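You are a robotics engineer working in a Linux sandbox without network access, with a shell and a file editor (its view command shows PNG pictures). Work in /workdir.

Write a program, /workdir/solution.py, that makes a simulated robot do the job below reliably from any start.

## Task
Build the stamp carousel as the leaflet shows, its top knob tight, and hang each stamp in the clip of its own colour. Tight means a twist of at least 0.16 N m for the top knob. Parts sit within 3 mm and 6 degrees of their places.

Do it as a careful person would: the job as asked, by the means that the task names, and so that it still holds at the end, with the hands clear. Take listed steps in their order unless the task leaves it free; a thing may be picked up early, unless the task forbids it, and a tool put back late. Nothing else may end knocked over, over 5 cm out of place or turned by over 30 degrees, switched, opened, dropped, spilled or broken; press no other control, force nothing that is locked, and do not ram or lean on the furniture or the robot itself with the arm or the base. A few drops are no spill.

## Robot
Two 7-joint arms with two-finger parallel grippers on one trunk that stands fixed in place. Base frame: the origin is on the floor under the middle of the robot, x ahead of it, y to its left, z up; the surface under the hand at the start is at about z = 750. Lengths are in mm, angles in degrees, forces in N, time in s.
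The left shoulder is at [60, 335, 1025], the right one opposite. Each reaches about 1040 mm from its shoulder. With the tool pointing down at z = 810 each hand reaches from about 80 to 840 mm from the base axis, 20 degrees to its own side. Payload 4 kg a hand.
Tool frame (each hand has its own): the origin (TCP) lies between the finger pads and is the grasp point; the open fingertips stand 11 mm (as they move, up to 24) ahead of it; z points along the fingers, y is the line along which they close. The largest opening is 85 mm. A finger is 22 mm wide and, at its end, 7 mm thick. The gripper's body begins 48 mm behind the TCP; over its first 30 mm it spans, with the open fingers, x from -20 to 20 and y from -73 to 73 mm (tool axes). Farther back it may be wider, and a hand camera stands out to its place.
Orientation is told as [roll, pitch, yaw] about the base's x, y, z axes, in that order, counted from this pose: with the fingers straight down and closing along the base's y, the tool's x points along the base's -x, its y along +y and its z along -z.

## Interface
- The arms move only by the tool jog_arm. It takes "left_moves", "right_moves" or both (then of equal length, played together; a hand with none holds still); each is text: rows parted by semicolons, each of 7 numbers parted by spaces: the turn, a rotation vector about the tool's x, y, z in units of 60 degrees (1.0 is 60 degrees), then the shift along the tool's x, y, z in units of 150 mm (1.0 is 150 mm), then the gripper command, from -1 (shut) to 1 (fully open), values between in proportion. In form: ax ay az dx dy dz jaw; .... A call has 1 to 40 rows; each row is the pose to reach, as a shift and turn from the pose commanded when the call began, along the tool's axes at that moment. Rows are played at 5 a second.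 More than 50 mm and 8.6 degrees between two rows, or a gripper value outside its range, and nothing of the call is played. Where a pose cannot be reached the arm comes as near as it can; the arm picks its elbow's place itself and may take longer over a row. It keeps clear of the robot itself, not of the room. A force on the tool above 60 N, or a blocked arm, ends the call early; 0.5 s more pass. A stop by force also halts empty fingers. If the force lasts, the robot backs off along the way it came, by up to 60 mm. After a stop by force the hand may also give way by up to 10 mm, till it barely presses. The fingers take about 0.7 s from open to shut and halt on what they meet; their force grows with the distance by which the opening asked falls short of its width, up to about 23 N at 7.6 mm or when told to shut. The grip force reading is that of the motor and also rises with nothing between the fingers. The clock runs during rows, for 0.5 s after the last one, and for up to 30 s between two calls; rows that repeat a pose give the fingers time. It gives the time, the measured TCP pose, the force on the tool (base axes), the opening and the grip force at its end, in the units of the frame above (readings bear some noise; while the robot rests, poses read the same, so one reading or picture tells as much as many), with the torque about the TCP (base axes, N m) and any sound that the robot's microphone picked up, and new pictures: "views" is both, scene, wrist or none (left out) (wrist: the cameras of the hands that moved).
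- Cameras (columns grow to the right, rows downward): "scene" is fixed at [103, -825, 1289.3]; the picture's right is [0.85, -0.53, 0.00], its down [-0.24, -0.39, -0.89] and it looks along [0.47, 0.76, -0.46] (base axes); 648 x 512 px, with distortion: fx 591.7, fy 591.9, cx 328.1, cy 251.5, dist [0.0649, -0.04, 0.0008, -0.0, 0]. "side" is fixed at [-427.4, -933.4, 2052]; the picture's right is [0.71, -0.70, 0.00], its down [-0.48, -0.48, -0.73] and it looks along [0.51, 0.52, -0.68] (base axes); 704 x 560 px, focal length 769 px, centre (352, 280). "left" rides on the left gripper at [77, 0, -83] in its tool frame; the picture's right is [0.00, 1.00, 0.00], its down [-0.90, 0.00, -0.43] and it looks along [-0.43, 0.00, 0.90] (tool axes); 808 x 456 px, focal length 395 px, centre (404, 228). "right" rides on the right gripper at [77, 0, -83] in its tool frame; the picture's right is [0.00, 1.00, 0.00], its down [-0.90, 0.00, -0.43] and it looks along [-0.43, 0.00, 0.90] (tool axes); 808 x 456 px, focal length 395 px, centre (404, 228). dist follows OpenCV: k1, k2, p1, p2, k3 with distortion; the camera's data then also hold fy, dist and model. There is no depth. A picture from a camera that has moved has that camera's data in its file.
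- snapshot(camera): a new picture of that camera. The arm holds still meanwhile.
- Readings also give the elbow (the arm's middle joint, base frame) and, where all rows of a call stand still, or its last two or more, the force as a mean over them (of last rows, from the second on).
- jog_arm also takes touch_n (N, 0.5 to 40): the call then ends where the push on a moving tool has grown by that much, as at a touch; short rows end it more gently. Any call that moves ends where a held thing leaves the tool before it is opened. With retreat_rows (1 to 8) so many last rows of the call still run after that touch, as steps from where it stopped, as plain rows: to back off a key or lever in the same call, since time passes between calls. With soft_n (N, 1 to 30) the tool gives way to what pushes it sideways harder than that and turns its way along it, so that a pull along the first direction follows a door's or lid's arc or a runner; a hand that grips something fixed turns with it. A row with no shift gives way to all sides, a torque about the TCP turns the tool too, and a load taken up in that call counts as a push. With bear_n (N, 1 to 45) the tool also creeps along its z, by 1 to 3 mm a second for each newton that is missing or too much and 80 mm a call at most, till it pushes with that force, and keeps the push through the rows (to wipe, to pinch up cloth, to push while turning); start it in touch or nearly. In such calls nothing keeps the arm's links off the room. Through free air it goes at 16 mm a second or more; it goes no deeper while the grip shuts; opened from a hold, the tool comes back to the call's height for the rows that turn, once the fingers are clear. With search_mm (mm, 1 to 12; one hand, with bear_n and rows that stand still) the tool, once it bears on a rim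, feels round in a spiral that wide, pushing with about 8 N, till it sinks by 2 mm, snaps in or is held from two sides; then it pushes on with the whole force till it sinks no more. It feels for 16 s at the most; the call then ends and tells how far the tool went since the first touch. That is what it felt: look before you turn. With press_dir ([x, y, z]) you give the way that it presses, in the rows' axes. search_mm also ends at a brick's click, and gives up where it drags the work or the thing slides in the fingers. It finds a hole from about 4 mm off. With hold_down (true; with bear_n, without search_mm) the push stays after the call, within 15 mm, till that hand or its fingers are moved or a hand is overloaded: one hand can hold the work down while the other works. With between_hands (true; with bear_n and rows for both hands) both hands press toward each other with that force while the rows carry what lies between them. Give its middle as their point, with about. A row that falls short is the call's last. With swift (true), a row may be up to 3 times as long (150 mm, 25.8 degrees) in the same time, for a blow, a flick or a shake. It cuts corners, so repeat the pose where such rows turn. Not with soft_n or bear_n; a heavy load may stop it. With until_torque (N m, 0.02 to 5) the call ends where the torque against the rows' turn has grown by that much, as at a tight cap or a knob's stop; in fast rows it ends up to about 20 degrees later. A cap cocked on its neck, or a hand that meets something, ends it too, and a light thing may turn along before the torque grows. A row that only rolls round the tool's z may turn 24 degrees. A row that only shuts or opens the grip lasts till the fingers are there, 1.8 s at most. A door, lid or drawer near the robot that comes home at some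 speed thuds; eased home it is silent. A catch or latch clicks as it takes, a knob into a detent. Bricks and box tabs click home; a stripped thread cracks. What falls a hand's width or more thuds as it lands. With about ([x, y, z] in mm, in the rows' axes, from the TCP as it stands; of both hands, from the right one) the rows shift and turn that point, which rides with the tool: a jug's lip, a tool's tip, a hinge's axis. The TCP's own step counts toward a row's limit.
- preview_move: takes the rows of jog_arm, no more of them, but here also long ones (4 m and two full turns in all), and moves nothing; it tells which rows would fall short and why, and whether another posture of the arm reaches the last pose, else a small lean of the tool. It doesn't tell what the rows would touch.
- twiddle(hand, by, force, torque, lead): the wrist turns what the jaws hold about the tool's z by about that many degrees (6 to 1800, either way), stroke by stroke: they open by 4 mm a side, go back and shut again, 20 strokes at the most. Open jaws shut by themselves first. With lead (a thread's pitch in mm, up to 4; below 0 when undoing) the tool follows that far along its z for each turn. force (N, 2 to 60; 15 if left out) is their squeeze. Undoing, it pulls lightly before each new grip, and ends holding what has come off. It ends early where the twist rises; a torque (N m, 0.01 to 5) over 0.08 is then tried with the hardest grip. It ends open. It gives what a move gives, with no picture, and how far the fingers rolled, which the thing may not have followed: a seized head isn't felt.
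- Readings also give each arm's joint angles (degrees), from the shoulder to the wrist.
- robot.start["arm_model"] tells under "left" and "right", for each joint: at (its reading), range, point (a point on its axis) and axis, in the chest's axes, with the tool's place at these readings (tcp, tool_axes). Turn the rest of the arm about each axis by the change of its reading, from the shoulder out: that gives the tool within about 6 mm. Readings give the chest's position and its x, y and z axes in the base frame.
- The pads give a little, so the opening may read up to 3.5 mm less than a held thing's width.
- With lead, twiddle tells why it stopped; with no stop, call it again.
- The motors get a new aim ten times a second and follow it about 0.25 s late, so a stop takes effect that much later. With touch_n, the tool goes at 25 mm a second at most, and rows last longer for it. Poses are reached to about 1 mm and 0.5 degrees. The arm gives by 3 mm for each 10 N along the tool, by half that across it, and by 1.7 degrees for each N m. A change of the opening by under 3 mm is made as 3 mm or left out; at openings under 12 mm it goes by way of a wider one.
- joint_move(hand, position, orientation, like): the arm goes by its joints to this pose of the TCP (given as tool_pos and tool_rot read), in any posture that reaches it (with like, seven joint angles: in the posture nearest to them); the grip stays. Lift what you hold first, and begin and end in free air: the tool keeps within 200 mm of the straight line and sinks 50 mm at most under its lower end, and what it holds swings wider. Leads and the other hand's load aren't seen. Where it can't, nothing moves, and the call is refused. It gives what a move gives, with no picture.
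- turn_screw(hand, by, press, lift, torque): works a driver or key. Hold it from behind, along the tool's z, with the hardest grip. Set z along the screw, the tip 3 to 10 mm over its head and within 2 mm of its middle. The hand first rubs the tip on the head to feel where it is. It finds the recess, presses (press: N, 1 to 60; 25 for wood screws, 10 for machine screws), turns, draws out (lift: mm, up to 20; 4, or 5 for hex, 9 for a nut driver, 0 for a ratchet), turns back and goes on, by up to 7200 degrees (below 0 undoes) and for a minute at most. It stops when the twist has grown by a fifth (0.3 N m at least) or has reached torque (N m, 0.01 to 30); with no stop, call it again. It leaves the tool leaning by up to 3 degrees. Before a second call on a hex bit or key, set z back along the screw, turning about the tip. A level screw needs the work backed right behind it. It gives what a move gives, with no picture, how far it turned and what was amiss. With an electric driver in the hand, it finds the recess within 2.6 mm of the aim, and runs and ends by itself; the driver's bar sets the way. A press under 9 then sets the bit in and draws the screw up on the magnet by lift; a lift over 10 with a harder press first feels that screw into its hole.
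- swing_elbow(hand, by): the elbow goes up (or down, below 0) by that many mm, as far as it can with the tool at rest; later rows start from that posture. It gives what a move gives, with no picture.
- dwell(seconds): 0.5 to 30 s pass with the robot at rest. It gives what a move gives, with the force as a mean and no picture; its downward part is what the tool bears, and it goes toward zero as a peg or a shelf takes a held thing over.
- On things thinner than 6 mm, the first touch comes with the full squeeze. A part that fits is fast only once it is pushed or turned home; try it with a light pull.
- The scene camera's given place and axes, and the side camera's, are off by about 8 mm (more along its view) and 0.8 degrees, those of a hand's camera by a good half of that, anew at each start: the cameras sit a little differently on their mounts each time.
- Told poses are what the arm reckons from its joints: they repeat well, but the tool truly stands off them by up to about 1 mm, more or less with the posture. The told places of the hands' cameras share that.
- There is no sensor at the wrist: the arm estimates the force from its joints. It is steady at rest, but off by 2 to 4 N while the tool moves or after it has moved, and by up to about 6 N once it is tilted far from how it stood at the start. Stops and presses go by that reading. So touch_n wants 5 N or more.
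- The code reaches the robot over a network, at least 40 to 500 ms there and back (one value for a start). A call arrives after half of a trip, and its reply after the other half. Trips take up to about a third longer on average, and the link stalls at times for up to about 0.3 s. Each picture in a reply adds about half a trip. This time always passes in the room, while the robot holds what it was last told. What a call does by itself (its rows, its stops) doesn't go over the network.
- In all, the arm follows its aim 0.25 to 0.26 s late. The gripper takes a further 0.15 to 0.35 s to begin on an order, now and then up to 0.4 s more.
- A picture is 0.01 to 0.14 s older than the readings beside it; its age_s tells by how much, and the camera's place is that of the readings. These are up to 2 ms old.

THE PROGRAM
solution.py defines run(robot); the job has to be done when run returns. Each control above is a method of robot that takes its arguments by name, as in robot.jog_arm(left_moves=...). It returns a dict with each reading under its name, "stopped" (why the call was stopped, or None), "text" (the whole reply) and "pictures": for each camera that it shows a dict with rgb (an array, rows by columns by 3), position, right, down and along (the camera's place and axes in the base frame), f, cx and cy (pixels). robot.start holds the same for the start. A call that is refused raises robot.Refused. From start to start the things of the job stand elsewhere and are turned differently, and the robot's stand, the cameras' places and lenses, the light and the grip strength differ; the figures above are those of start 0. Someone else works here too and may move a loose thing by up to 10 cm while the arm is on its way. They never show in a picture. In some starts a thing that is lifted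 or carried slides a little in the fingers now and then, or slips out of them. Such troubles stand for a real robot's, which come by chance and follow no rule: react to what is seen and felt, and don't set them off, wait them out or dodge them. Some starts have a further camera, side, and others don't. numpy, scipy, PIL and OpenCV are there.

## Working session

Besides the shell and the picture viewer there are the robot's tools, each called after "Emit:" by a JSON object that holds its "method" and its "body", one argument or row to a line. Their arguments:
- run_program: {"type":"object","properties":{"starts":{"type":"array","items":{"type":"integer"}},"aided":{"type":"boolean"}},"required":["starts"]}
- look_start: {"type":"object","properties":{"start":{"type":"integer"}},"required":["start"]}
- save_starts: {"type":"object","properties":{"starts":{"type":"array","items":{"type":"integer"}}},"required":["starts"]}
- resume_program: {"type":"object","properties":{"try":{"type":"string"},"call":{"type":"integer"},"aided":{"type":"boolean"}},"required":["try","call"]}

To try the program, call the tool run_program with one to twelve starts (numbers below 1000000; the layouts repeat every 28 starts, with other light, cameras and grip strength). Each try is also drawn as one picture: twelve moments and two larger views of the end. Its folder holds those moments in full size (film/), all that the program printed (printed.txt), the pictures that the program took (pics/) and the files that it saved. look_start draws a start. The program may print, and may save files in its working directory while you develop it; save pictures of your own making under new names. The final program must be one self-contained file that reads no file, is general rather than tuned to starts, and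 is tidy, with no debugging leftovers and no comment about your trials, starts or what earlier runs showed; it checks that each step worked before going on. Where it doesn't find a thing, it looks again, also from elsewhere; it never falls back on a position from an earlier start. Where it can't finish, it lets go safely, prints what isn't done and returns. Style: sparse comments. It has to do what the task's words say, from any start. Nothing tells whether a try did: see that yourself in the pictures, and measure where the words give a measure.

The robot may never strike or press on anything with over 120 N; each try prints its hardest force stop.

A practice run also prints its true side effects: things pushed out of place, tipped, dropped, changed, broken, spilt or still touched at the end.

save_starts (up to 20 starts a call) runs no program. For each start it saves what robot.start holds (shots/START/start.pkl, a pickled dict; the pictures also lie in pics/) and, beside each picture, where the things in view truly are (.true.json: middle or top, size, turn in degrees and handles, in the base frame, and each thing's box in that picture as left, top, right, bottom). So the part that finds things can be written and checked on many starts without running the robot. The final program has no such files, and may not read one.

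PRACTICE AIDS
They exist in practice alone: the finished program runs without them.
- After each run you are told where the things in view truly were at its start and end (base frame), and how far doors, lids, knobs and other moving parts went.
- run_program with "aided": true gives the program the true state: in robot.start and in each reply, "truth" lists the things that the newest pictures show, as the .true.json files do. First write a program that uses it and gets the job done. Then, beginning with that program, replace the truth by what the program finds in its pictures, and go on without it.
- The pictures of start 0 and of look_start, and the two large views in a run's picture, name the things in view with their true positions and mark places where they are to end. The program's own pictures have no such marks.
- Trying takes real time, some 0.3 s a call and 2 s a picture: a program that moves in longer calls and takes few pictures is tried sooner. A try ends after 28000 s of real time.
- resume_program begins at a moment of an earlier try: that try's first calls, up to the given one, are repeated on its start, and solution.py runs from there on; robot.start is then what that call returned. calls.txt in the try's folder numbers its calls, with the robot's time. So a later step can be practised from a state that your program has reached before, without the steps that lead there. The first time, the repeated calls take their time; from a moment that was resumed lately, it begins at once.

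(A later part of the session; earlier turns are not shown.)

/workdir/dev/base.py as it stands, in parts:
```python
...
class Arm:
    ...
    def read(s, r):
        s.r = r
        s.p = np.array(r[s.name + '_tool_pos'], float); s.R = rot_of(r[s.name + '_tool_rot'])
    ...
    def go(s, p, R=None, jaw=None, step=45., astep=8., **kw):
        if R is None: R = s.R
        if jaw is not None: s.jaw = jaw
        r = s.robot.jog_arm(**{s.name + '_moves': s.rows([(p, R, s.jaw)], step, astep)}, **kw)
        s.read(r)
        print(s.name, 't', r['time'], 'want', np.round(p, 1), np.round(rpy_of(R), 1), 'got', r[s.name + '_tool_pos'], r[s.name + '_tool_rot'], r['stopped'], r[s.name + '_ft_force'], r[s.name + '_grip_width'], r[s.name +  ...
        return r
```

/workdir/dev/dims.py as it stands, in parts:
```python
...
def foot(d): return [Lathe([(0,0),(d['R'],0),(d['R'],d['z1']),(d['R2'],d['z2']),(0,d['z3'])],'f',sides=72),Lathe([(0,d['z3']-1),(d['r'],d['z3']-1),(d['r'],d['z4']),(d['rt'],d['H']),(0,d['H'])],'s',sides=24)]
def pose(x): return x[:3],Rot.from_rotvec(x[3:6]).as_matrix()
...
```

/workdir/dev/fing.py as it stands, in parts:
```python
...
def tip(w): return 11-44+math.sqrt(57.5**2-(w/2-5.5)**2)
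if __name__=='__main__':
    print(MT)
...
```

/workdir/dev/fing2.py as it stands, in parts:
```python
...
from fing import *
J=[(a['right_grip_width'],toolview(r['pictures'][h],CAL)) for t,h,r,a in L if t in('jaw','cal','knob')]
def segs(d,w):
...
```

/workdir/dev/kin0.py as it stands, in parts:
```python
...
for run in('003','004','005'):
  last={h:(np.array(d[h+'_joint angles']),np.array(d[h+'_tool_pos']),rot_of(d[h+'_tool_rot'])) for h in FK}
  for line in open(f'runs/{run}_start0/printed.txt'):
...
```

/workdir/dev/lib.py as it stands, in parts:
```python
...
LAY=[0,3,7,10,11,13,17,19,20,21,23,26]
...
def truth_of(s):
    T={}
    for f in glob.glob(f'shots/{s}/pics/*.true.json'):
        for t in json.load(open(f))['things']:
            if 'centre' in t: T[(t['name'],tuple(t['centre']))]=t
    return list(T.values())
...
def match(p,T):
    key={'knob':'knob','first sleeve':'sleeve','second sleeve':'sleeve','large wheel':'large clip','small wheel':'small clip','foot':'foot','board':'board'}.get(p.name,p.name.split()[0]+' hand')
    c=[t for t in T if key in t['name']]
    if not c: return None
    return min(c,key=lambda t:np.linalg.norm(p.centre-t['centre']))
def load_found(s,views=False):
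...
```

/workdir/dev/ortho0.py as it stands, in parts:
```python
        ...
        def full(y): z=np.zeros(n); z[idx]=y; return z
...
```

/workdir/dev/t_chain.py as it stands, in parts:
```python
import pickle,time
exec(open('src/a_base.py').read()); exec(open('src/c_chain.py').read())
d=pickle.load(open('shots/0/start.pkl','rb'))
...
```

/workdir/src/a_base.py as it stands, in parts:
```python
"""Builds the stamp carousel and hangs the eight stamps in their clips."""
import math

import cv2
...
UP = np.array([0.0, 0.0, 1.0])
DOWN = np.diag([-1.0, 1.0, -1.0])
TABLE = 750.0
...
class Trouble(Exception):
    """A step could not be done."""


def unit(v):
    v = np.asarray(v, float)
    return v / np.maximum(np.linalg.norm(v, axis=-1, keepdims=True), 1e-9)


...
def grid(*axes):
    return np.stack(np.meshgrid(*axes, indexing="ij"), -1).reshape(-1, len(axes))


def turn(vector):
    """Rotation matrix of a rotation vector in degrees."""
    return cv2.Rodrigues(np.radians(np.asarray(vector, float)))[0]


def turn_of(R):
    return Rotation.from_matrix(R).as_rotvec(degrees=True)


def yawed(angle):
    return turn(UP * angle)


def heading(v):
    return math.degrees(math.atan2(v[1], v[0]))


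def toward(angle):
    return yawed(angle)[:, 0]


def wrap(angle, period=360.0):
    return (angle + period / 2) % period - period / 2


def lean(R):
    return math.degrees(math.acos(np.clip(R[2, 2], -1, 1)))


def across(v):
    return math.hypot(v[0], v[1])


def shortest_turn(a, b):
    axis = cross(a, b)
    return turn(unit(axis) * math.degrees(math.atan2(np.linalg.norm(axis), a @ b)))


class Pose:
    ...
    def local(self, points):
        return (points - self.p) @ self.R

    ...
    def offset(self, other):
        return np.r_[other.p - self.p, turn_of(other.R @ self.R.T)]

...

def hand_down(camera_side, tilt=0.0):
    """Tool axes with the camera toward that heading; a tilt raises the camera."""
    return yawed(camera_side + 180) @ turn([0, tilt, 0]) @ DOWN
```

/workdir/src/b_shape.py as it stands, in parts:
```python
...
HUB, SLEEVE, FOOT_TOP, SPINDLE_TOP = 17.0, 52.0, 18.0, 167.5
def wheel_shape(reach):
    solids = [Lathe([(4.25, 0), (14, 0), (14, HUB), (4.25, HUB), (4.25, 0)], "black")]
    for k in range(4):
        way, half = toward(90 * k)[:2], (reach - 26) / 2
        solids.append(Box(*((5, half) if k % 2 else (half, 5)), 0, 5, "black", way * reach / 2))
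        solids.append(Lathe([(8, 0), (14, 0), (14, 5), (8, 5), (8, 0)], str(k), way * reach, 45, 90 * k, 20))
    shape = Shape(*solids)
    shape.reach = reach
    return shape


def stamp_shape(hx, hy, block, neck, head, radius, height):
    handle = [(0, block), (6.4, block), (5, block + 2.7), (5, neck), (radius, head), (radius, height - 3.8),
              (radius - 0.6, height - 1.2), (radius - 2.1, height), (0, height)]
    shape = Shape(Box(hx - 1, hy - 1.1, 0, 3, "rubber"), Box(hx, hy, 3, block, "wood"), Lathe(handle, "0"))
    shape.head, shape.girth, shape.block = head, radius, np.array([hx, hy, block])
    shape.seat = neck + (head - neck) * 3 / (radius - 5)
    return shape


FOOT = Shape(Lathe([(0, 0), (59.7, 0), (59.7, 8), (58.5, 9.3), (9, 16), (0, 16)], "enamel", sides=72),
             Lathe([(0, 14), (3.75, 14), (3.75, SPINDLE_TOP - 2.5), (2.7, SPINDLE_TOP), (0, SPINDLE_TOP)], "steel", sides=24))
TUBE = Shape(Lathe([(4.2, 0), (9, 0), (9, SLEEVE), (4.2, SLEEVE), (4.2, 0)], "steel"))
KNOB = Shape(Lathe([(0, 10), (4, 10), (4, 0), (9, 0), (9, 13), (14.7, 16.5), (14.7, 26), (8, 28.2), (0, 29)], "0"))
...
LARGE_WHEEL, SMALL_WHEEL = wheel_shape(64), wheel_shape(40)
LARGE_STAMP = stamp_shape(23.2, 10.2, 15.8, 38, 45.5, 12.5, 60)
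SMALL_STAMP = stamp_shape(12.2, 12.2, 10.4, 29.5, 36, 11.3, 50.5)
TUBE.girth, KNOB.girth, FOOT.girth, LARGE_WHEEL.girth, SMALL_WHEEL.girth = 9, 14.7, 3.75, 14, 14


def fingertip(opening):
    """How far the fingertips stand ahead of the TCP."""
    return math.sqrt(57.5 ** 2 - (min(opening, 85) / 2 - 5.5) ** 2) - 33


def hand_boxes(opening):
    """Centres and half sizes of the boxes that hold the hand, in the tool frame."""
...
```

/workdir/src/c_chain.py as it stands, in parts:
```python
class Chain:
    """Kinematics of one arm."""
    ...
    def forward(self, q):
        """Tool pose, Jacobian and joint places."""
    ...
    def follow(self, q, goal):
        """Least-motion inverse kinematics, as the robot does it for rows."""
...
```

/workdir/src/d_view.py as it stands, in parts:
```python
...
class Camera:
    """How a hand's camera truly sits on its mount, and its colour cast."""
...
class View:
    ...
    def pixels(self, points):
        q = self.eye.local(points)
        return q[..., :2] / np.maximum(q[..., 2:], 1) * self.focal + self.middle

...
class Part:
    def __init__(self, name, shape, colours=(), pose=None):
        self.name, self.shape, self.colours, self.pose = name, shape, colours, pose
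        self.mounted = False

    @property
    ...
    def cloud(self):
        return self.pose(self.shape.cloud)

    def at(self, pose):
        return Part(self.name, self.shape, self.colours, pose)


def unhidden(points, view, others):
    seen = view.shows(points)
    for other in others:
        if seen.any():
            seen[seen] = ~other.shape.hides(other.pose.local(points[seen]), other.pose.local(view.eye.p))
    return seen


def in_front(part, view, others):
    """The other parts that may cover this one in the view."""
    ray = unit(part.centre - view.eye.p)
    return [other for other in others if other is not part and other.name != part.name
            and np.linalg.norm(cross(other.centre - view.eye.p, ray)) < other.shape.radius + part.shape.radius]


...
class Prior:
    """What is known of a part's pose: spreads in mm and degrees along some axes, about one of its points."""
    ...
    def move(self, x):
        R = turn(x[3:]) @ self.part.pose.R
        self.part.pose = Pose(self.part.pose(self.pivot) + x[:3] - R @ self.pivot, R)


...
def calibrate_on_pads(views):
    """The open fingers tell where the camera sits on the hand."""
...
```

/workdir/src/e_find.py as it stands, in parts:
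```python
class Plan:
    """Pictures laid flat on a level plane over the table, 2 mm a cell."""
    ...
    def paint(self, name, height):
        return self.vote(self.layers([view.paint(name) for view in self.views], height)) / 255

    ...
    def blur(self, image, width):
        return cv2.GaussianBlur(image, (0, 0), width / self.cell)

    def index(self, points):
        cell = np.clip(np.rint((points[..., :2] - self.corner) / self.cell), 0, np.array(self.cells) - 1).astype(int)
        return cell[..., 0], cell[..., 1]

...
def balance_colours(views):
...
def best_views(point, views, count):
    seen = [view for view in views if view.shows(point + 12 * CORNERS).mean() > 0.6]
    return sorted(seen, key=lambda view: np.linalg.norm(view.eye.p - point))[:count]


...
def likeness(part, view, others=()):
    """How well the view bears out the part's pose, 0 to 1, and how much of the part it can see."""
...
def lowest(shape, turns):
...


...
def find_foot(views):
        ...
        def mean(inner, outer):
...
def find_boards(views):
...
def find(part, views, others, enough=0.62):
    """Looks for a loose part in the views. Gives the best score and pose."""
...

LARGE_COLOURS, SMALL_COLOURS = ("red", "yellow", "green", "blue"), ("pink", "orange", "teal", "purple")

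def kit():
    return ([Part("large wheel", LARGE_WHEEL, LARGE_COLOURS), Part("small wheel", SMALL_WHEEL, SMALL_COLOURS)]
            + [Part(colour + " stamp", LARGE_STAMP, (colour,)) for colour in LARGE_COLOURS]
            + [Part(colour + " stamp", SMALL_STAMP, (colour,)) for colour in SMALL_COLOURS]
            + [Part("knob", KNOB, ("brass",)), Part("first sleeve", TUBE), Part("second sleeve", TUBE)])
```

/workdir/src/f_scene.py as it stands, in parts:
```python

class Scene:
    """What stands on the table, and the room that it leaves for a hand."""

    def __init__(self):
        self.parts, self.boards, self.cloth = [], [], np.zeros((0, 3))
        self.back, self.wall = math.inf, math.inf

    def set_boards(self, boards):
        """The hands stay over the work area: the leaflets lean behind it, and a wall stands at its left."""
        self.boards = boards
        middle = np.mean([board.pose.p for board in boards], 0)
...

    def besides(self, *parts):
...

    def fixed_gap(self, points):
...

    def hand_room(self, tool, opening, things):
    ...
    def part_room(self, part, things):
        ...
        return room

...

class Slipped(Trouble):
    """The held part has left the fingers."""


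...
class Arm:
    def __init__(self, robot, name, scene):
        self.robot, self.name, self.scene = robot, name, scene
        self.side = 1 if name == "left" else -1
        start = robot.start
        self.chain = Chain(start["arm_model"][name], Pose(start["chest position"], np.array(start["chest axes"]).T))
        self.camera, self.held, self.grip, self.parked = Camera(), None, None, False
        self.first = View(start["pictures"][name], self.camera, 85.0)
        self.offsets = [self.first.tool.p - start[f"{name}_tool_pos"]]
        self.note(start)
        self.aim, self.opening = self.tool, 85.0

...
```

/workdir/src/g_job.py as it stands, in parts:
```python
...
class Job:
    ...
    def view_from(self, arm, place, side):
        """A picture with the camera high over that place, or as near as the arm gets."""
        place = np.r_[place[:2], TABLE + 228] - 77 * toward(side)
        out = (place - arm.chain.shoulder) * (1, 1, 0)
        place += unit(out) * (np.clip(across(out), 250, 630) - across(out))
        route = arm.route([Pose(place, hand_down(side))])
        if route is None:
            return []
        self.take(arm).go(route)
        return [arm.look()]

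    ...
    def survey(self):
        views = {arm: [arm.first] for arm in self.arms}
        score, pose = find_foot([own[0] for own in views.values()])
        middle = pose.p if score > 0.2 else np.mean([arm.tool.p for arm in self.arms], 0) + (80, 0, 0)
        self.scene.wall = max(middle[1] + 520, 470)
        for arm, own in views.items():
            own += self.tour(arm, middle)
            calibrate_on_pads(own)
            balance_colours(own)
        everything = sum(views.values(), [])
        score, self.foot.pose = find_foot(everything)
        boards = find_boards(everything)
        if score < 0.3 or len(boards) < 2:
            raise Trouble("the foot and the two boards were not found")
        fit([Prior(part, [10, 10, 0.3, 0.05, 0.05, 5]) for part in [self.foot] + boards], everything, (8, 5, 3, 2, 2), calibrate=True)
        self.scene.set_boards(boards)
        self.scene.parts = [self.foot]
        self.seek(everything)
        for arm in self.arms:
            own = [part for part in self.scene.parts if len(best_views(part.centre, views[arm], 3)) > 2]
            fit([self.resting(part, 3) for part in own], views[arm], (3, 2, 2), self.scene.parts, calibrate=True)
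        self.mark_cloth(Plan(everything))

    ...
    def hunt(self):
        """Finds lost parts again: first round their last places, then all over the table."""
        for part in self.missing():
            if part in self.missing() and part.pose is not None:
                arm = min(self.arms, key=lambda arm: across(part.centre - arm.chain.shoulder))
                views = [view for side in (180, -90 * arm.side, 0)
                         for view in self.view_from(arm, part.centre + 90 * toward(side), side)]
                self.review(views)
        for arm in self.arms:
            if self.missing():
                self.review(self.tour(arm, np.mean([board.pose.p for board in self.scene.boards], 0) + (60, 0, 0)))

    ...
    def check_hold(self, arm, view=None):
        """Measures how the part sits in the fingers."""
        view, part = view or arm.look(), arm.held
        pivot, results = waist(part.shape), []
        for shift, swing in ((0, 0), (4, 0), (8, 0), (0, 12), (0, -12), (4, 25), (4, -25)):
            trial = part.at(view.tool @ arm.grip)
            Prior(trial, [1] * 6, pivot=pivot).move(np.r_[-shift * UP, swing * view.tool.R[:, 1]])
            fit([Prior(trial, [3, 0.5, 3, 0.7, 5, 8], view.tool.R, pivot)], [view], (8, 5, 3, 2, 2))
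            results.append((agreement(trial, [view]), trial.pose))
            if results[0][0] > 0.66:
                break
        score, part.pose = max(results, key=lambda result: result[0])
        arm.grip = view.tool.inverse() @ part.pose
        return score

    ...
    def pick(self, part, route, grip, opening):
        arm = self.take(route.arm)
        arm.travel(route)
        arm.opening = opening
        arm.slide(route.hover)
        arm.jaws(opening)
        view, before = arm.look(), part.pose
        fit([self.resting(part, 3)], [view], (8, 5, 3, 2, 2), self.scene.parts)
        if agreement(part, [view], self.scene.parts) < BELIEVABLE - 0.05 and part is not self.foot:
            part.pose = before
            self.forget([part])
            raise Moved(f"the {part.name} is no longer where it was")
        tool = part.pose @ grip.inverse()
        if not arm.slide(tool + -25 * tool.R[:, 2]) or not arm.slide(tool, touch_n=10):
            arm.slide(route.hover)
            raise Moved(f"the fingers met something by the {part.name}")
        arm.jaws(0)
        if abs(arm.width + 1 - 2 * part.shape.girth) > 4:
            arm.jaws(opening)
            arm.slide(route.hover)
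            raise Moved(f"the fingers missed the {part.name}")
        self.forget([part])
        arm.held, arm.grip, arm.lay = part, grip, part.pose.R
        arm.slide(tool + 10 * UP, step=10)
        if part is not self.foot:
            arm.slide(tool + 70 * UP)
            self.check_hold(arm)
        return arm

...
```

View /workdir/tmp/a.png

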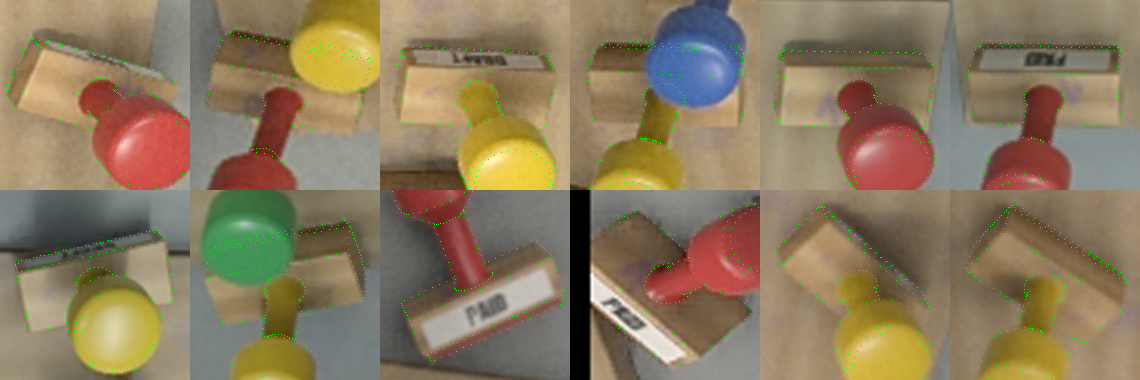

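```bash
cd /workdir && tail -n 22 runs/019_start24/log.txt | grep -v "look e" | cut -c1-150
python - <<'EOF'
exec(open('/workdir/dev/lib.py').read())
spots=grid(np.arange(-15,16,2.0),[0],np.arange(7,12.1,1.5))
for s in LAY:
    P,B,V=load_found(s,True); out=[]
    for p in P:
        if p.shape is LARGE_STAMP:
            vote=0
            for v in V:
                for sg in (1,-1):
                    pts=p.pose(spots+(0,10.2*sg,0)); ray=v.eye.p-p.centre; w=unit(ray)@p.pose.R[:,1]*sg
                    if w>0.2:
                        seen=unhidden(pts,v,[p]+in_front(p,v,P))
                        if seen.any():
                            v.paint('wood'); sat=v.pick(v.maps['hsv'],v.pixels(pts[seen]))[:,1]
                            vote+=sg*w*200/np.linalg.norm(ray)*((sat<0.25).sum()-0.4*len(sat))/len(pts)
            T=match(p,truth_of(s))
            out.append('%s %.2f'%(p.name[:3],vote)+(' d%.0f'%wrap(heading(p.pose.R[:,0])-T['yaw']) if T and 'yaw' in T and lean(p.pose.R)<5 else ''))
    print(s,out)
print(T)
EOF
```

```text
  60.2 r to [ 686.7 -303.5  978. ] miss [-0.6  0.2 -0.1  0.3 -0.  -0.1] F [-0.5 -0.9 -0.2] M [0.1, -0.18, 0.0] w 85.3 
  65.3 r to [ 610.  -374.7  978. ] miss [-0.4  0.2  0.3 -0.2 -0.2  0. ] F [0.6 0.7 1.3] M [-0.21, 0.04, -0.22] w 85.3 
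[]
  96.2 r to [660.3 -58.7 954.8] miss [-0.  -0.1 -0.4 -0.1 -0.1 -0.2] F [-0.7  0.8  0.5] M [-0.19, -0.09, -0.1] w 85.3 
  97.6 r to [672.2 -53.2 954.8] miss [-0.7 -0.2 -0.   0.  -0.1  0.1] F [-0.7 -0.3  1.7] M [0.05, -0.23, -0.15] w 30.0 
  98.6 r to [672.2 -53.2 954.8] miss [-0.7 -0.2  0.1  0.  -0.1  0.1] F [-0.8 -0.2  1.8] M [0.04, -0.24, -0.15] w 30.0 
  99.5 r to [671.3 -53.2 934.2] miss [-0.1 -0.2 -0.  -0.1 -0.  -0. ] F [-1.2  0.1  2.5] M [-0.11, -0.13, -0.22] w 30.0 
 101.1 r to [671.3 -53.2 909.2] miss [-0.1 -0.3  0.1 -0.1 -0.  -0. ] F [-0.1  0.3  2.3] M [-0.14, 0.02, -0.09] w 30.0 
 102.7 r to [671.3 -53.2 909.2] miss [-0.2  0.2 -0.1 -0.  -0.  -0. ] F [-1.3  1.5  2.4] M [-0.14, -0.24, -0.11] w 8.0 
 103.5 r to [671.3 -53.2 919.2] miss [-0.4 -0.4 -5.  -0.2  0.2 -0. ] F [ -1.    1.9 -11.9] M [-0.22, -0.3, -0.17] w 8.0 
[-1.73, 1.22, -10.11]
 107.9 r to [540.8 -23.7 914.2] miss [ 0.2  0.2  4.9  0.1 -0.1 -0. ] F [  0.8   1.  -11.1] M [-0.16, 0.08, -0.11] w 8.0 
       hold foot 0.78 [-0.2 -0.   0.5] [-0.2  1.  -0.8]
 109.1 r to [541.  -23.5 908.1] miss [ 0.1  0.3  2.2 -0.  -0.1 -0. ] F [-1.8  0.4 -7.8] M [-0.17, -0.17, -0.01] w 8.0 
 111.3 r to [541.  -23.5 908.1] miss [ 0.1  0.4 -0.1 -0.  -0.1 -0. ] F [-1.5 -0.3 -0.3] M [-0.04, -0.26, 0.03] w 16.4 
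 112.7 r to [541.  -23.4 968.1] miss [-0.1 -0.2  0.1 -0.  -0.1 -0. ] F [ 0.8 -0.1  1. ] M [-0.01, 0.14, -0.1] w 16.4 
       foot 0.73 [540.2 -23.6 751.2] [ 1.5 -0.3  1.5]
0 ['red 0.40 d-180', 'yel 0.18 d180', 'gre 1.39', 'blu -0.13 d-1']
3 ['red -0.24 d-0', 'yel 0.44 d180', 'gre -0.33 d1', 'blu -0.85']
7 ['red 0.27', 'yel -1.28', 'gre 1.66', 'blu 0.43']
10 ['red 0.40', 'yel 0.37 d-180', 'gre -0.21 d-0', 'blu -1.44']
11 ['red -0.07 d-0', 'yel -0.98', 'gre 1.34', 'blu 0.39 d-180']
13 ['red 1.43', 'yel 0.05 d179', 'gre 1.52', 'blu -0.22 d1']
17 ['red -0.27 d1', 'yel 0.05 d-180', 'gre 1.80', 'blu -0.54']
19 ['red 1.48', 'yel 0.35 d-179', 'gre -0.72', 'blu 0.06 d-0']
20 ['red 1.72', 'yel 0.93', 'gre 0.26 d-180', 'blu -0.14 d-180']
21 ['red 0.06 d-0', 'yel 1.76', 'gre 0.11 d-0', 'blu 0.37']
23 ['red 0.25 d180', 'yel -0.50', 'gre 0.08 d1', 'blu 0.19 d-179']
26 ['red 0.47 d-179', 'yel -0.57 d-0', 'gre -0.33 d1', 'blu -0.16']
{'name': 'blue handled stamp', 'centre': [303.0, 195.0, 786.0], 'size': [47.0, 25.0, 60.0], 'yaw': -18.0, 'tilt': 18, 'foot_top_z': [749.0, 823.0], 'box': [389, 0, 421, 32]}
```

```bash
cd /workdir && cp -r src tmp/src_v1 && rm src/g_job.py && python - <<'EOF'
p='src/a_base.py'; s=open(p).read()
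s=s.replace('''    """A step could not be done."""
''','''    """A step could not be done."""


class Mishap(Trouble):
    """Something went wrong that another try may mend."""
''')
open(p,'w').write(s)

p='src/b_shape.py'; s=open(p).read()
s=s.replace('''    shape.reach = reach
''','''    shape.reach, shape.bands = reach, [(12.5, 14, 5.5)]
''')
s=s.replace('''    shape.head, shape.girth, shape.block = head, radius, np.array([hx, hy, block])
''','''    shape.head, shape.bands = head, [((head + height - 3.8) / 2, radius, 6)]
''')
s=s.replace('''TUBE.girth, KNOB.girth, FOOT.girth, LARGE_WHEEL.girth, SMALL_WHEEL.girth = 9, 14.7, 3.75, 14, 14
''','''# Where the pads may close on a part: height on its axis, radius there, and how far the fingertips reach past.
TUBE.bands, KNOB.bands, FOOT.bands = [(SLEEVE - 10, 9, 5)], [(21.3, 14.7, 6), (5, 9, 4.5)], [(SPINDLE_TOP - 24, 3.75, 10)]
''')
open(p,'w').write(s)

p='src/d_view.py'; s=open(p).read()
s=s.replace('''        self.mounted = False
''','''        self.mounted, self.label = False, 0.0
''')
open(p,'w').write(s)

p='src/e_find.py'; s=open(p).read()
s=s.replace('''LARGE_COLOURS, SMALL_COLOURS =''','''def read_label(stamp, views, others):
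    """Turns a large stamp's pose so that its label is on the -y side."""
    spots = grid(np.arange(-16, 17, 2.0), [10.2], (7.5, 9.5, 11.5))
    for view in views if stamp.shape is LARGE_STAMP else ():
        ray = stamp.pose.local(view.eye.p)
        face = stamp.pose(spots * (1, np.sign(ray[1]), 1))
        face = face[unhidden(face, view, [stamp] + in_front(stamp, view, others))]
        bare = view.pick(view.paint("wood"), view.pixels(face)) / 255
        stamp.label += (200 * ray[1] / (ray @ ray)) ** 3 * (0.45 - bare).sum()
    if stamp.label > 0:
        stamp.pose, stamp.label = spun(stamp.pose, 180), -stamp.label


LARGE_COLOURS, SMALL_COLOURS =''')
open(p,'w').write(s)

p='src/a_base.py'; s=open(p).read()
s=s.replace('''def hand_down(''','''def spun(pose, angle):
    return Pose(pose.p, pose.R @ yawed(angle))


def stood_up(pose, place):
    return Pose(place, shortest_turn(pose.R[:, 2], UP) @ pose.R)


def backed(tool, distance):
    return tool + -distance * tool.R[:, 2]


def hand_down(''')
open(p,'w').write(s)

p='src/f_scene.py'; s=open(p).read()
s=s[:s.index('class Slipped')]+'''class Grip:
    """How a part sits in the hand, for a camera heading round its axis and a tilt of the fingers to it."""

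    def __init__(self, part, band, spin, tilt):
        height, radius, depth = band
        axes = hand_down(spin, tilt)
        # A part that lies low is taken with the pads' lower corners.
        corner = (depth - 11) * np.clip(2 * (part.pose.R @ axes)[2, 0], -1, 1) * (lean(part.pose.R) > 45)
        self.waist, self.width, self.opening = UP * height, 2 * radius, 2 * radius + 12
        self.pose = Pose(self.waist - axes @ (corner, 0, fingertip(self.width) - depth), axes).inverse()

    def tool(self, pose):
        return pose @ self.pose.inverse()

    def tilt(self):
        return math.degrees(math.atan2(self.pose.R[0, 2], -self.pose.R[2, 2]))


class Route:
    """A checked way in: where the hand hovers, in which posture, and where it ends."""

    def __init__(self, arm, hover, posture, goal, cost):
        self.arm, self.hover, self.posture, self.goal, self.cost = arm, hover, posture, goal, cost


class Arm:
    def __init__(self, robot, name, scene):
        self.robot, self.name, self.scene = robot, name, scene
        self.side = 1 if name == "left" else -1
        start = robot.start
        self.chain = Chain(start["arm_model"][name], Pose(start["chest position"], np.array(start["chest axes"]).T))
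        self.camera, self.held, self.grip, self.parked = Camera(), None, None, False
        self.first = View(start["pictures"][name], self.camera, 85.0)
        self.offsets = [self.first.tool.p - start[f"{name}_tool_pos"]]
        self.note(start)
        self.aim, self.opening = self.tool, 85.0

    def note(self, reply):
        def reading(key):
            return np.array(reply[f"{self.name}_{key}"], float)

        self.joints, self.width, self.force = reading("joint angles"), float(reading("grip_width")), reading("ft_force")
        axes = Rotation.from_euler("xyz", reading("tool_rot"), degrees=True).as_matrix() @ DOWN
        self.told = reading("tool_pos")
        self.tool = Pose(self.told + np.median(self.offsets, 0), axes)

    def settle(self, reply, goal):
        """Takes in a reply. True if the hand got there."""
        self.note(reply)
        miss, give = goal.offset(self.tool), 0.4 * np.linalg.norm(self.force)
        arrived = not reply["stopped"] and np.linalg.norm(miss[:3]) < 3.5 + give and np.linalg.norm(miss[3:]) < 2.5
        self.aim, self.parked = goal if arrived else self.tool, False
        if self.held and self.width < self.grip.width / 2:
            part = self.let_go()
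            raise Mishap(f"the {part.name} slipped out of the fingers")
        return arrived

    def let_go(self):
        part, self.held = self.held, None
        part.pose = self.tool @ self.grip.pose
        return part

    def play(self, poses, **options):
        inverse = self.aim.inverse()
        rows = [[*turn_of((inverse @ pose).R) / 60, *(inverse @ pose).p / 150, self.opening / 42.5 - 1] for pose in poses]
        text = ";".join(" ".join(f"{value:.5f}" for value in row) for row in rows)
        return self.settle(self.robot.jog_arm(**{f"{self.name}_moves": text}, **options), poses[-1])

    def slide(self, *goals, step=40.0, **options):
        """Straight moves through the goals. True if the hand got there."""
        poses = [self.aim]
        for goal in goals:
            poses += poses[-1].path(goal, step)
        return all(self.play(poses[k:k + 18], **options) for k in range(1, len(poses), 18))

    def creep(self, goal, touch):
        """A straight move that ends at a touch. True if the hand got there, or nearly."""
        return any(self.slide(goal, touch_n=touch) or np.linalg.norm(goal.p - self.tool.p) < 2.2 for _ in range(2))

    def feel(self):
        """Circles with a light push till the held part sinks, and follows it down."""
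        self.play([self.aim] * 2, bear_n=8, search_mm=4, press_dir=(-self.aim.R[2]).tolist())
        self.aim = self.tool

    def jaws(self, opening):
        self.opening = opening
        self.play([self.aim] * 2)

    def twiddle(self, angle):
        """Turns the knob. Gives how far the fingers rolled and whether the twist stopped them."""
        reply = self.robot.twiddle(hand=self.name, by=angle, force=15, torque=TWIST, lead=PITCH)
        self.note(reply)
        self.aim, self.opening = self.tool, self.width
        return reply["fingers rolled"], "torque asked" in (reply["stopped"] or "")

    def look(self):
        view = View(self.robot.snapshot(camera=self.name)["pictures"][self.name], self.camera, self.width)
        self.offsets.append(view.tool.p - self.told)
        return view

    def strain(self, q):
        """A cost for a posture; infinite where it will not do."""
        margin, joints = self.chain.margin(q), self.chain.forward(q)[2]
        if margin < 2 or joints[3, 1] > self.scene.wall - 60 or joints[3, 1] * self.side < 40:
            return math.inf
        return 0.05 * abs(q[2]) + 0.6 * max(0, 14 - margin) + 8 * (q[5] < 0)

    def trace(self, q, poses):
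        """The posture after straight moves through the poses, and the worst strain on the way."""
        last, worst = self.chain.forward(q)[0], self.strain(q)
        for goal in poses:
            for pose in last.path(goal, 25):
                q = self.chain.follow(q, pose)
                if q is None or self.chain.margin(q) < 1:
                    return None, math.inf
                worst = max(worst, self.strain(q))
            last = goal
        return q, worst

    def perch(self, pose, height):
        """The pose raised till the hand and its load are at that height, and kept within easy reach."""
        centre, half = hand_boxes(40)
        low = (pose(centre)[:, 2] - half @ abs(pose.R[2])).min()
        if self.held:
            low = min(low, (pose @ self.grip.pose)(self.held.shape.cloud[::7])[:, 2].min())
        pose = pose + UP * max(0, height - low)
        out = pose(self.chain.wrist) - self.chain.shoulder
        farthest = math.sqrt(max(705 ** 2 - out[2] ** 2, 1))
        return pose + unit(out * (1, 1, 0)) * min(0, farthest - across(out))

    def route(self, poses):
        """The best way to play the poses, from the first on, or None if the arm cannot."""
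        postures = [(self.strain(q), q) for q in self.chain.postures(poses[-1], (0, -18, 18, -36, 36, -60, 60))]
        for cost, q in sorted(postures, key=lambda posture: posture[0])[:5]:
            if cost < math.inf:
                q, cost = self.trace(q, poses[-2::-1])
            if cost < math.inf and self.trace(q, [self.perch(poses[0], CARRY[0] + 20)])[1] < math.inf:
                return Route(self, poses[0], q, poses[-1], cost)
        return None

    def room(self, tool):
        room = self.scene.hand_room(tool, self.width, self.scene.parts)
        if self.held:
            load = self.held.at(tool @ self.grip.pose)
            room = min(room, self.scene.part_room(load, self.scene.parts), self.scene.fixed_gap(load.cloud()[::5]))
        return room

    def lifts(self, pose, posture):
        """For each carrying height, a pose that is reached from there by a clear straight move, and its posture."""
        least = min(3, self.room(pose) - 1)
        for height in CARRY:
            perch = self.perch(pose, height)
            q = self.trace(posture, [perch])[0]
            if q is None or any(self.room(step) < least for step in pose.path(perch, 20)):
                return
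            yield perch, q

    def transits(self, route):
        """Ways to the route's hover, the lowest first: up, across by the joints, down."""
        ways = [(*a, *b) for a in self.lifts(self.aim, self.joints) for b in self.lifts(route.hover, route.posture)]
        for up, start, over, end in sorted(ways, key=lambda way: way[0].p[2] + way[2].p[2]):
            steps = np.linspace(start, end, int(abs(end - start).max() / 5) + 2)
            if all(self.room(self.chain.forward(q)[0]) > 16 for q in steps):
                yield up, over, end

    def swing(self, goal, posture):
        angles = Rotation.from_matrix(goal.R @ DOWN).as_euler("xyz", degrees=True)
        try:
            reply = self.robot.joint_move(hand=self.name, position=(goal.p + self.told - self.tool.p).tolist(),
                                          orientation=angles.tolist(), like=posture.tolist())
        except self.robot.Refused:
            return False
        if not self.settle(reply, goal):
            raise Mishap(f"the {self.name} arm was held up")
        return True

    def cross(self, route):
        for up, over, posture in itertools.islice(self.transits(route), 4):
            if np.linalg.norm(up.p - self.aim.p) > 1 and not self.slide(up):
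                raise Mishap(f"the {self.name} hand could not rise")
            if self.swing(over, posture):
                return True
        return False

    def travel(self, route):
        """Goes to above the route's hover, if need be by way of a high place before the shoulder."""
        if self.cross(route):
            return
        for side in (0, -90, 90, 180):
            middle = self.route([Pose(self.chain.shoulder * (1, 0.75, 0) + (370, 0, TABLE + 300), hand_down(side))])
            if middle and self.cross(middle) and self.cross(route):
                return
        raise Mishap(f"the {self.name} hand found no way there")

    def descend(self, route):
        if np.linalg.norm(route.hover.p - self.aim.p) > 1 and not self.slide(route.hover):
            raise Mishap(f"the {self.name} hand could not come down")

    def go(self, route):
        self.travel(route)
        self.descend(route)

    def park(self):
        if not self.parked:
            self.go(self.route([Pose(self.chain.shoulder * (1, 1, 0) + (250, 0, TABLE + 310), hand_down(0))]))
            self.parked = True
'''
s=s.replace('''

class Scene:''','''

CARRY = TABLE + np.array([92, 135, 205, 260])
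PITCH, TWIST = 1.0, 0.26


class Scene:''',1)
open(p,'w').write(s)
p='src/a_base.py'; s=open(p).read()
s=s.replace("import math\n","import itertools\nimport math\n")
open(p,'w').write(s)
EOF
cat > src/g_watch.py <<'EOF'


STACK = {"first sleeve": FOOT_TOP, "large wheel": FOOT_TOP + SLEEVE, "second sleeve": FOOT_TOP + SLEEVE + HUB,
         "small wheel": FOOT_TOP + 2 * SLEEVE + HUB, "knob": FOOT_TOP + 2 * SLEEVE + 2 * HUB}
BELIEVABLE = 0.5
WIDE_FIT = 8, 5, 3, 2, 2


def is_stamp(part):
    return part.shape in (LARGE_STAMP, SMALL_STAMP)


def is_wheel(part):
    return part.shape in (LARGE_WHEEL, SMALL_WHEEL)


def resting(part, sideways):
    level = lean(part.pose.R) < 2.5
    return Prior(part, [sideways, sideways, 1.0] + [0.2 if level else 2.0] * 2 + [3 * sideways])


class Watch:
    """Finds the parts with the hands' cameras and keeps track of them."""

    def __init__(self, robot):
        self.scene = Scene()
        self.arms = [Arm(robot, name, self.scene) for name in ("left", "right")]
        self.foot = Part("foot", FOOT)
        self.parts = {part.name: part for part in kit()}
        self.given_up, self.dice = [], np.random.default_rng(0)

    def loose(self):
        return [part for part in self.scene.parts if not part.mounted and part is not self.foot]

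    def mounted(self):
        return [part for part in self.scene.parts if part.mounted]

    def missing(self):
        held = [arm.held for arm in self.arms]
        return [part for part in self.parts.values() if part not in self.scene.parts and part not in held]

    def forget(self, parts):
        self.scene.parts = self.scene.besides(*parts)
        for part in parts:
            part.mounted = False

    def wheel_of(self, stamp):
        return self.parts["large wheel" if stamp.shape is LARGE_STAMP else "small wheel"]

    def seat(self, part):
        """Where the part belongs. A stamp's label faces outward; the others keep their turn."""
        if not is_stamp(part):
            return stood_up(part.pose, self.foot.pose.p + UP * STACK[part.name])
        wheel = self.wheel_of(part)
        out = wheel.pose.R @ toward(90 * wheel.colours.index(part.colours[0]))
        return Pose(wheel.pose(5 * UP) + wheel.shape.reach * out - part.shape.seat * UP, yawed(heading(out) + 90))

    def take(self, arm):
        for other in self.arms:
            if other is not arm:
                other.park()
        return arm

    def nearest(self, place):
        return min(self.arms, key=lambda arm: (not arm.held, across(place - arm.chain.shoulder)))

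    def view_from(self, arm, place, side):
        """A picture with the camera high over that place, or as near as the arm gets."""
        place = np.r_[place[:2], TABLE + (290 if arm.held else 232)] - 77 * toward(side)
        place[:2] = np.minimum(place[:2], (self.scene.back, self.scene.wall - 130))
        out = (place - arm.chain.shoulder) * (1, 1, 0)
        place += unit(out) * (np.clip(across(out), 250, 600 if arm.held else 630) - across(out))
        route = arm.route([Pose(place, hand_down(side))])
        if route is None:
            return []
        self.take(arm).go(route)
        if not arm.held and arm.width < 60:
            arm.jaws(85)
        return [arm.look()]

    def circle(self, place):
        """Pictures of a place from three sides."""
        arm, start = self.nearest(place), self.dice.uniform(-25, 25)
        sides = start + np.array([180, -100 * arm.side, 10 * arm.side])
        return [view for side in sides for view in self.view_from(arm, place + 95 * toward(side), side)]

    def tour(self, arm, middle):
        stops = (-290, 250, 180), (-150, 250, 180), (-60, 40, -90), (-60, 210, -90), (130, 250, 0), (-60, 400, 90)
        return [view for x, y, side in stops for view in self.view_from(arm, middle + (x, arm.side * y, 0), arm.side * side)]

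    def survey(self):
        views = {arm: [arm.first] for arm in self.arms}
        score, pose = find_foot([arm.first for arm in self.arms])
        middle = pose.p if score > 0.2 else np.mean([arm.tool.p for arm in self.arms], 0) + (80, -40, 0)
        self.scene.wall = max(middle[1] + 520, 470)
        for shift in (0, -70, 70):
            for arm, own in views.items():
                own += self.tour(arm, middle + (shift, 0, 0))
                calibrate_on_pads(own)
                balance_colours(own)
            everything = sum(views.values(), [])
            score, self.foot.pose = find_foot(everything)
            boards = find_boards(everything)
            if score > 0.3 and len(boards) == 2:
                break
        else:
            raise Trouble("the foot and the two boards were not found")
        priors = [Prior(part, [10, 10, 0.3, 0.05, 0.05, 5]) for part in [self.foot] + boards]
        fit(priors, everything, WIDE_FIT, calibrate=True)
        self.scene.set_boards(boards)
        self.scene.parts = [self.foot]
        self.seek(everything)
        for arm, own in views.items():
            near = [part for part in self.scene.parts if len(best_views(part.centre, own, 3)) > 2]
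            fit([resting(part, 3) for part in near], own, (3, 2, 2), self.scene.parts, calibrate=True)
        self.mark_cloth(Plan(everything))

    def mark_cloth(self, plan):
        places = plan.places()[::5, ::5][plan.blur(plan.paint("cloth", TABLE + 15), 8)[::5, ::5] > 0.4]
        places = places[places[:, 0] < self.scene.back]
        for part in self.scene.parts:
            places = places[np.linalg.norm(places - part.centre[:2], axis=1) > part.shape.radius + 15]
        self.scene.cloth = np.vstack([np.c_[places, np.full(len(places), TABLE + height)] for height in (15, 35)])

    def seek(self, views, least=BELIEVABLE + 0.06):
        for part in self.missing():
            score, pose = find(part, views, self.scene.parts)
            if score > least:
                part.pose, part.label = pose, 0.0
                read_label(part, views, self.scene.parts)
                self.scene.parts.append(part)

    def doubted(self, views, parts):
        """The parts that the views show not to be where they were; those just nudged are followed."""
        gone = []
        for part in parts:
            score, share = np.array([likeness(part, view, self.scene.parts) for view in views]).T
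            if share.max() > 0.7 and score @ share / share.sum() < BELIEVABLE:
                trial = part.at(part.pose)
                fit([resting(trial, 2)], views, WIDE_FIT, self.scene.parts)
                if agreement(trial, views, self.scene.parts) < BELIEVABLE - 0.1:
                    gone.append(part)
                else:
                    part.pose = trial.pose
        return gone

    def review(self, views):
        if views:
            self.forget(self.doubted(views, self.loose()))
            self.seek(views)

    def hunt(self):
        """Finds lost parts again: first round their last places, then all over the table."""
        for part in self.missing():
            if part in self.missing() and part.pose is not None:
                self.review(self.circle(part.centre))
        middle = np.mean([board.pose.p for board in self.scene.boards], 0) + (60, 0, 0)
        for arm in self.arms:
            if self.missing():
                self.review(self.tour(arm, middle + self.dice.uniform(-45, 45, 3)))
        self.given_up = self.missing()

    def check_hold(self, arm, view):
        """Measures how the part sits in the fingers."""
        part, waist, results = arm.held, arm.grip.waist, []
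        for swing, shift in grid((0, 12, -12, 25, -25, 40, -40), (0, 4, 8)):
            trial = part.at(view.tool @ arm.grip.pose)
            Prior(trial, [1] * 6, pivot=waist).move(np.r_[-shift * UP, swing * view.tool.R[:, 1]])
            fit([Prior(trial, [3, 0.5, 3, 0.7, 5, 8], view.tool.R, waist)], [view], WIDE_FIT)
            results.append((agreement(trial, [view]) - 0.02 * bool(results), trial.pose))
            if results[-1][0] > 0.7 or (len(results) == 9 and max(score for score, _ in results) > 0.58):
                break
        score, part.pose = max(results, key=lambda result: result[0])
        read_label(part, [view], [])
        arm.grip.pose = view.tool.inverse() @ part.pose
        return score > BELIEVABLE - 0.1

    def carry_along(self, base, before):
        """What hangs on the foot or on a wheel follows it."""
        for part in self.mounted():
            if base is self.foot:
                part.pose = part.pose + (base.pose.p - before.p)
            elif is_stamp(part) and self.wheel_of(part) is base:
                part.pose = base.pose @ before.inverse() @ part.pose

    def check_wheel(self, wheel, views, others):
        """Measures a mounted wheel's turn and tilt; it spins freely."""
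        before, seat = wheel.pose, self.seat(wheel)
        others = [part for part in others if not (part.mounted and is_stamp(part) and self.wheel_of(part) is wheel)]

        def fitted(spin):
            trial = wheel.at(spun(seat, spin))
            fit([Prior(trial, [0.7, 0.7, 0.7, 1.5, 1.5, 8], pivot=np.zeros(3))], views, WIDE_FIT, others)
            return agreement(trial, views, others), trial.pose

        score, pose = fitted(0)
        if score < BELIEVABLE and max(likeness(wheel, view, others)[1] for view in views) > 0.2:
            spins = sorted(range(0, 360, 5), key=lambda spin: -agreement(wheel.at(spun(seat, spin)), views, others))
            score, pose = max([(score + 0.08, pose)] + [fitted(spin) for spin in spins[:3]], key=lambda result: result[0])
        if score > 0.3:
            wheel.pose = pose
            self.carry_along(wheel, before)
        return score

    def check_carousel(self, views):
        """Measures where the foot and its wheels stand. False if the views do not show them there."""
        others = self.scene.parts + [arm.held for arm in self.arms if arm.held]
        before = self.foot.pose
        fit([Prior(self.foot, [3, 3, 0.7, 0.1, 0.1, 0.1], pivot=np.zeros(3))], views, WIDE_FIT, others)
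        self.carry_along(self.foot, before)
        scores = [self.check_wheel(wheel, views, others) for wheel in filter(is_wheel, self.mounted())]
        return agreement(self.foot, views, others) > 0.4 or max(scores, default=0) > BELIEVABLE

    def find_carousel(self):
        for _ in range(3):
            views, before = self.circle(self.foot.pose.p), self.foot.pose
            if views and self.check_carousel(views):
                return views
            score, pose = find_foot(views) if views else (0, None)
            if score > 0.3:
                before, self.foot.pose = self.foot.pose, pose
                self.carry_along(self.foot, before)
                if self.check_carousel(views):
                    return views
        raise Trouble("the carousel is no longer to be found")

    def seen_seated(self, part, views):
        """True if the views show the part in its place; it then counts as mounted."""
        seat, pivot = self.seat(part), UP * (part.shape.seat if is_stamp(part) else 0)
        if is_stamp(part) and across(part.centre - seat.p) < 10:
            seat = stood_up(part.pose, seat.p)
        trial, others = part.at(seat), self.scene.besides(part)
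        if is_wheel(part):
            self.check_wheel(trial, views, others)
        else:
            fit([Prior(trial, [1.5, 1.5, 1.5, 3, 3, 10], pivot=pivot)], views, WIDE_FIT, others)
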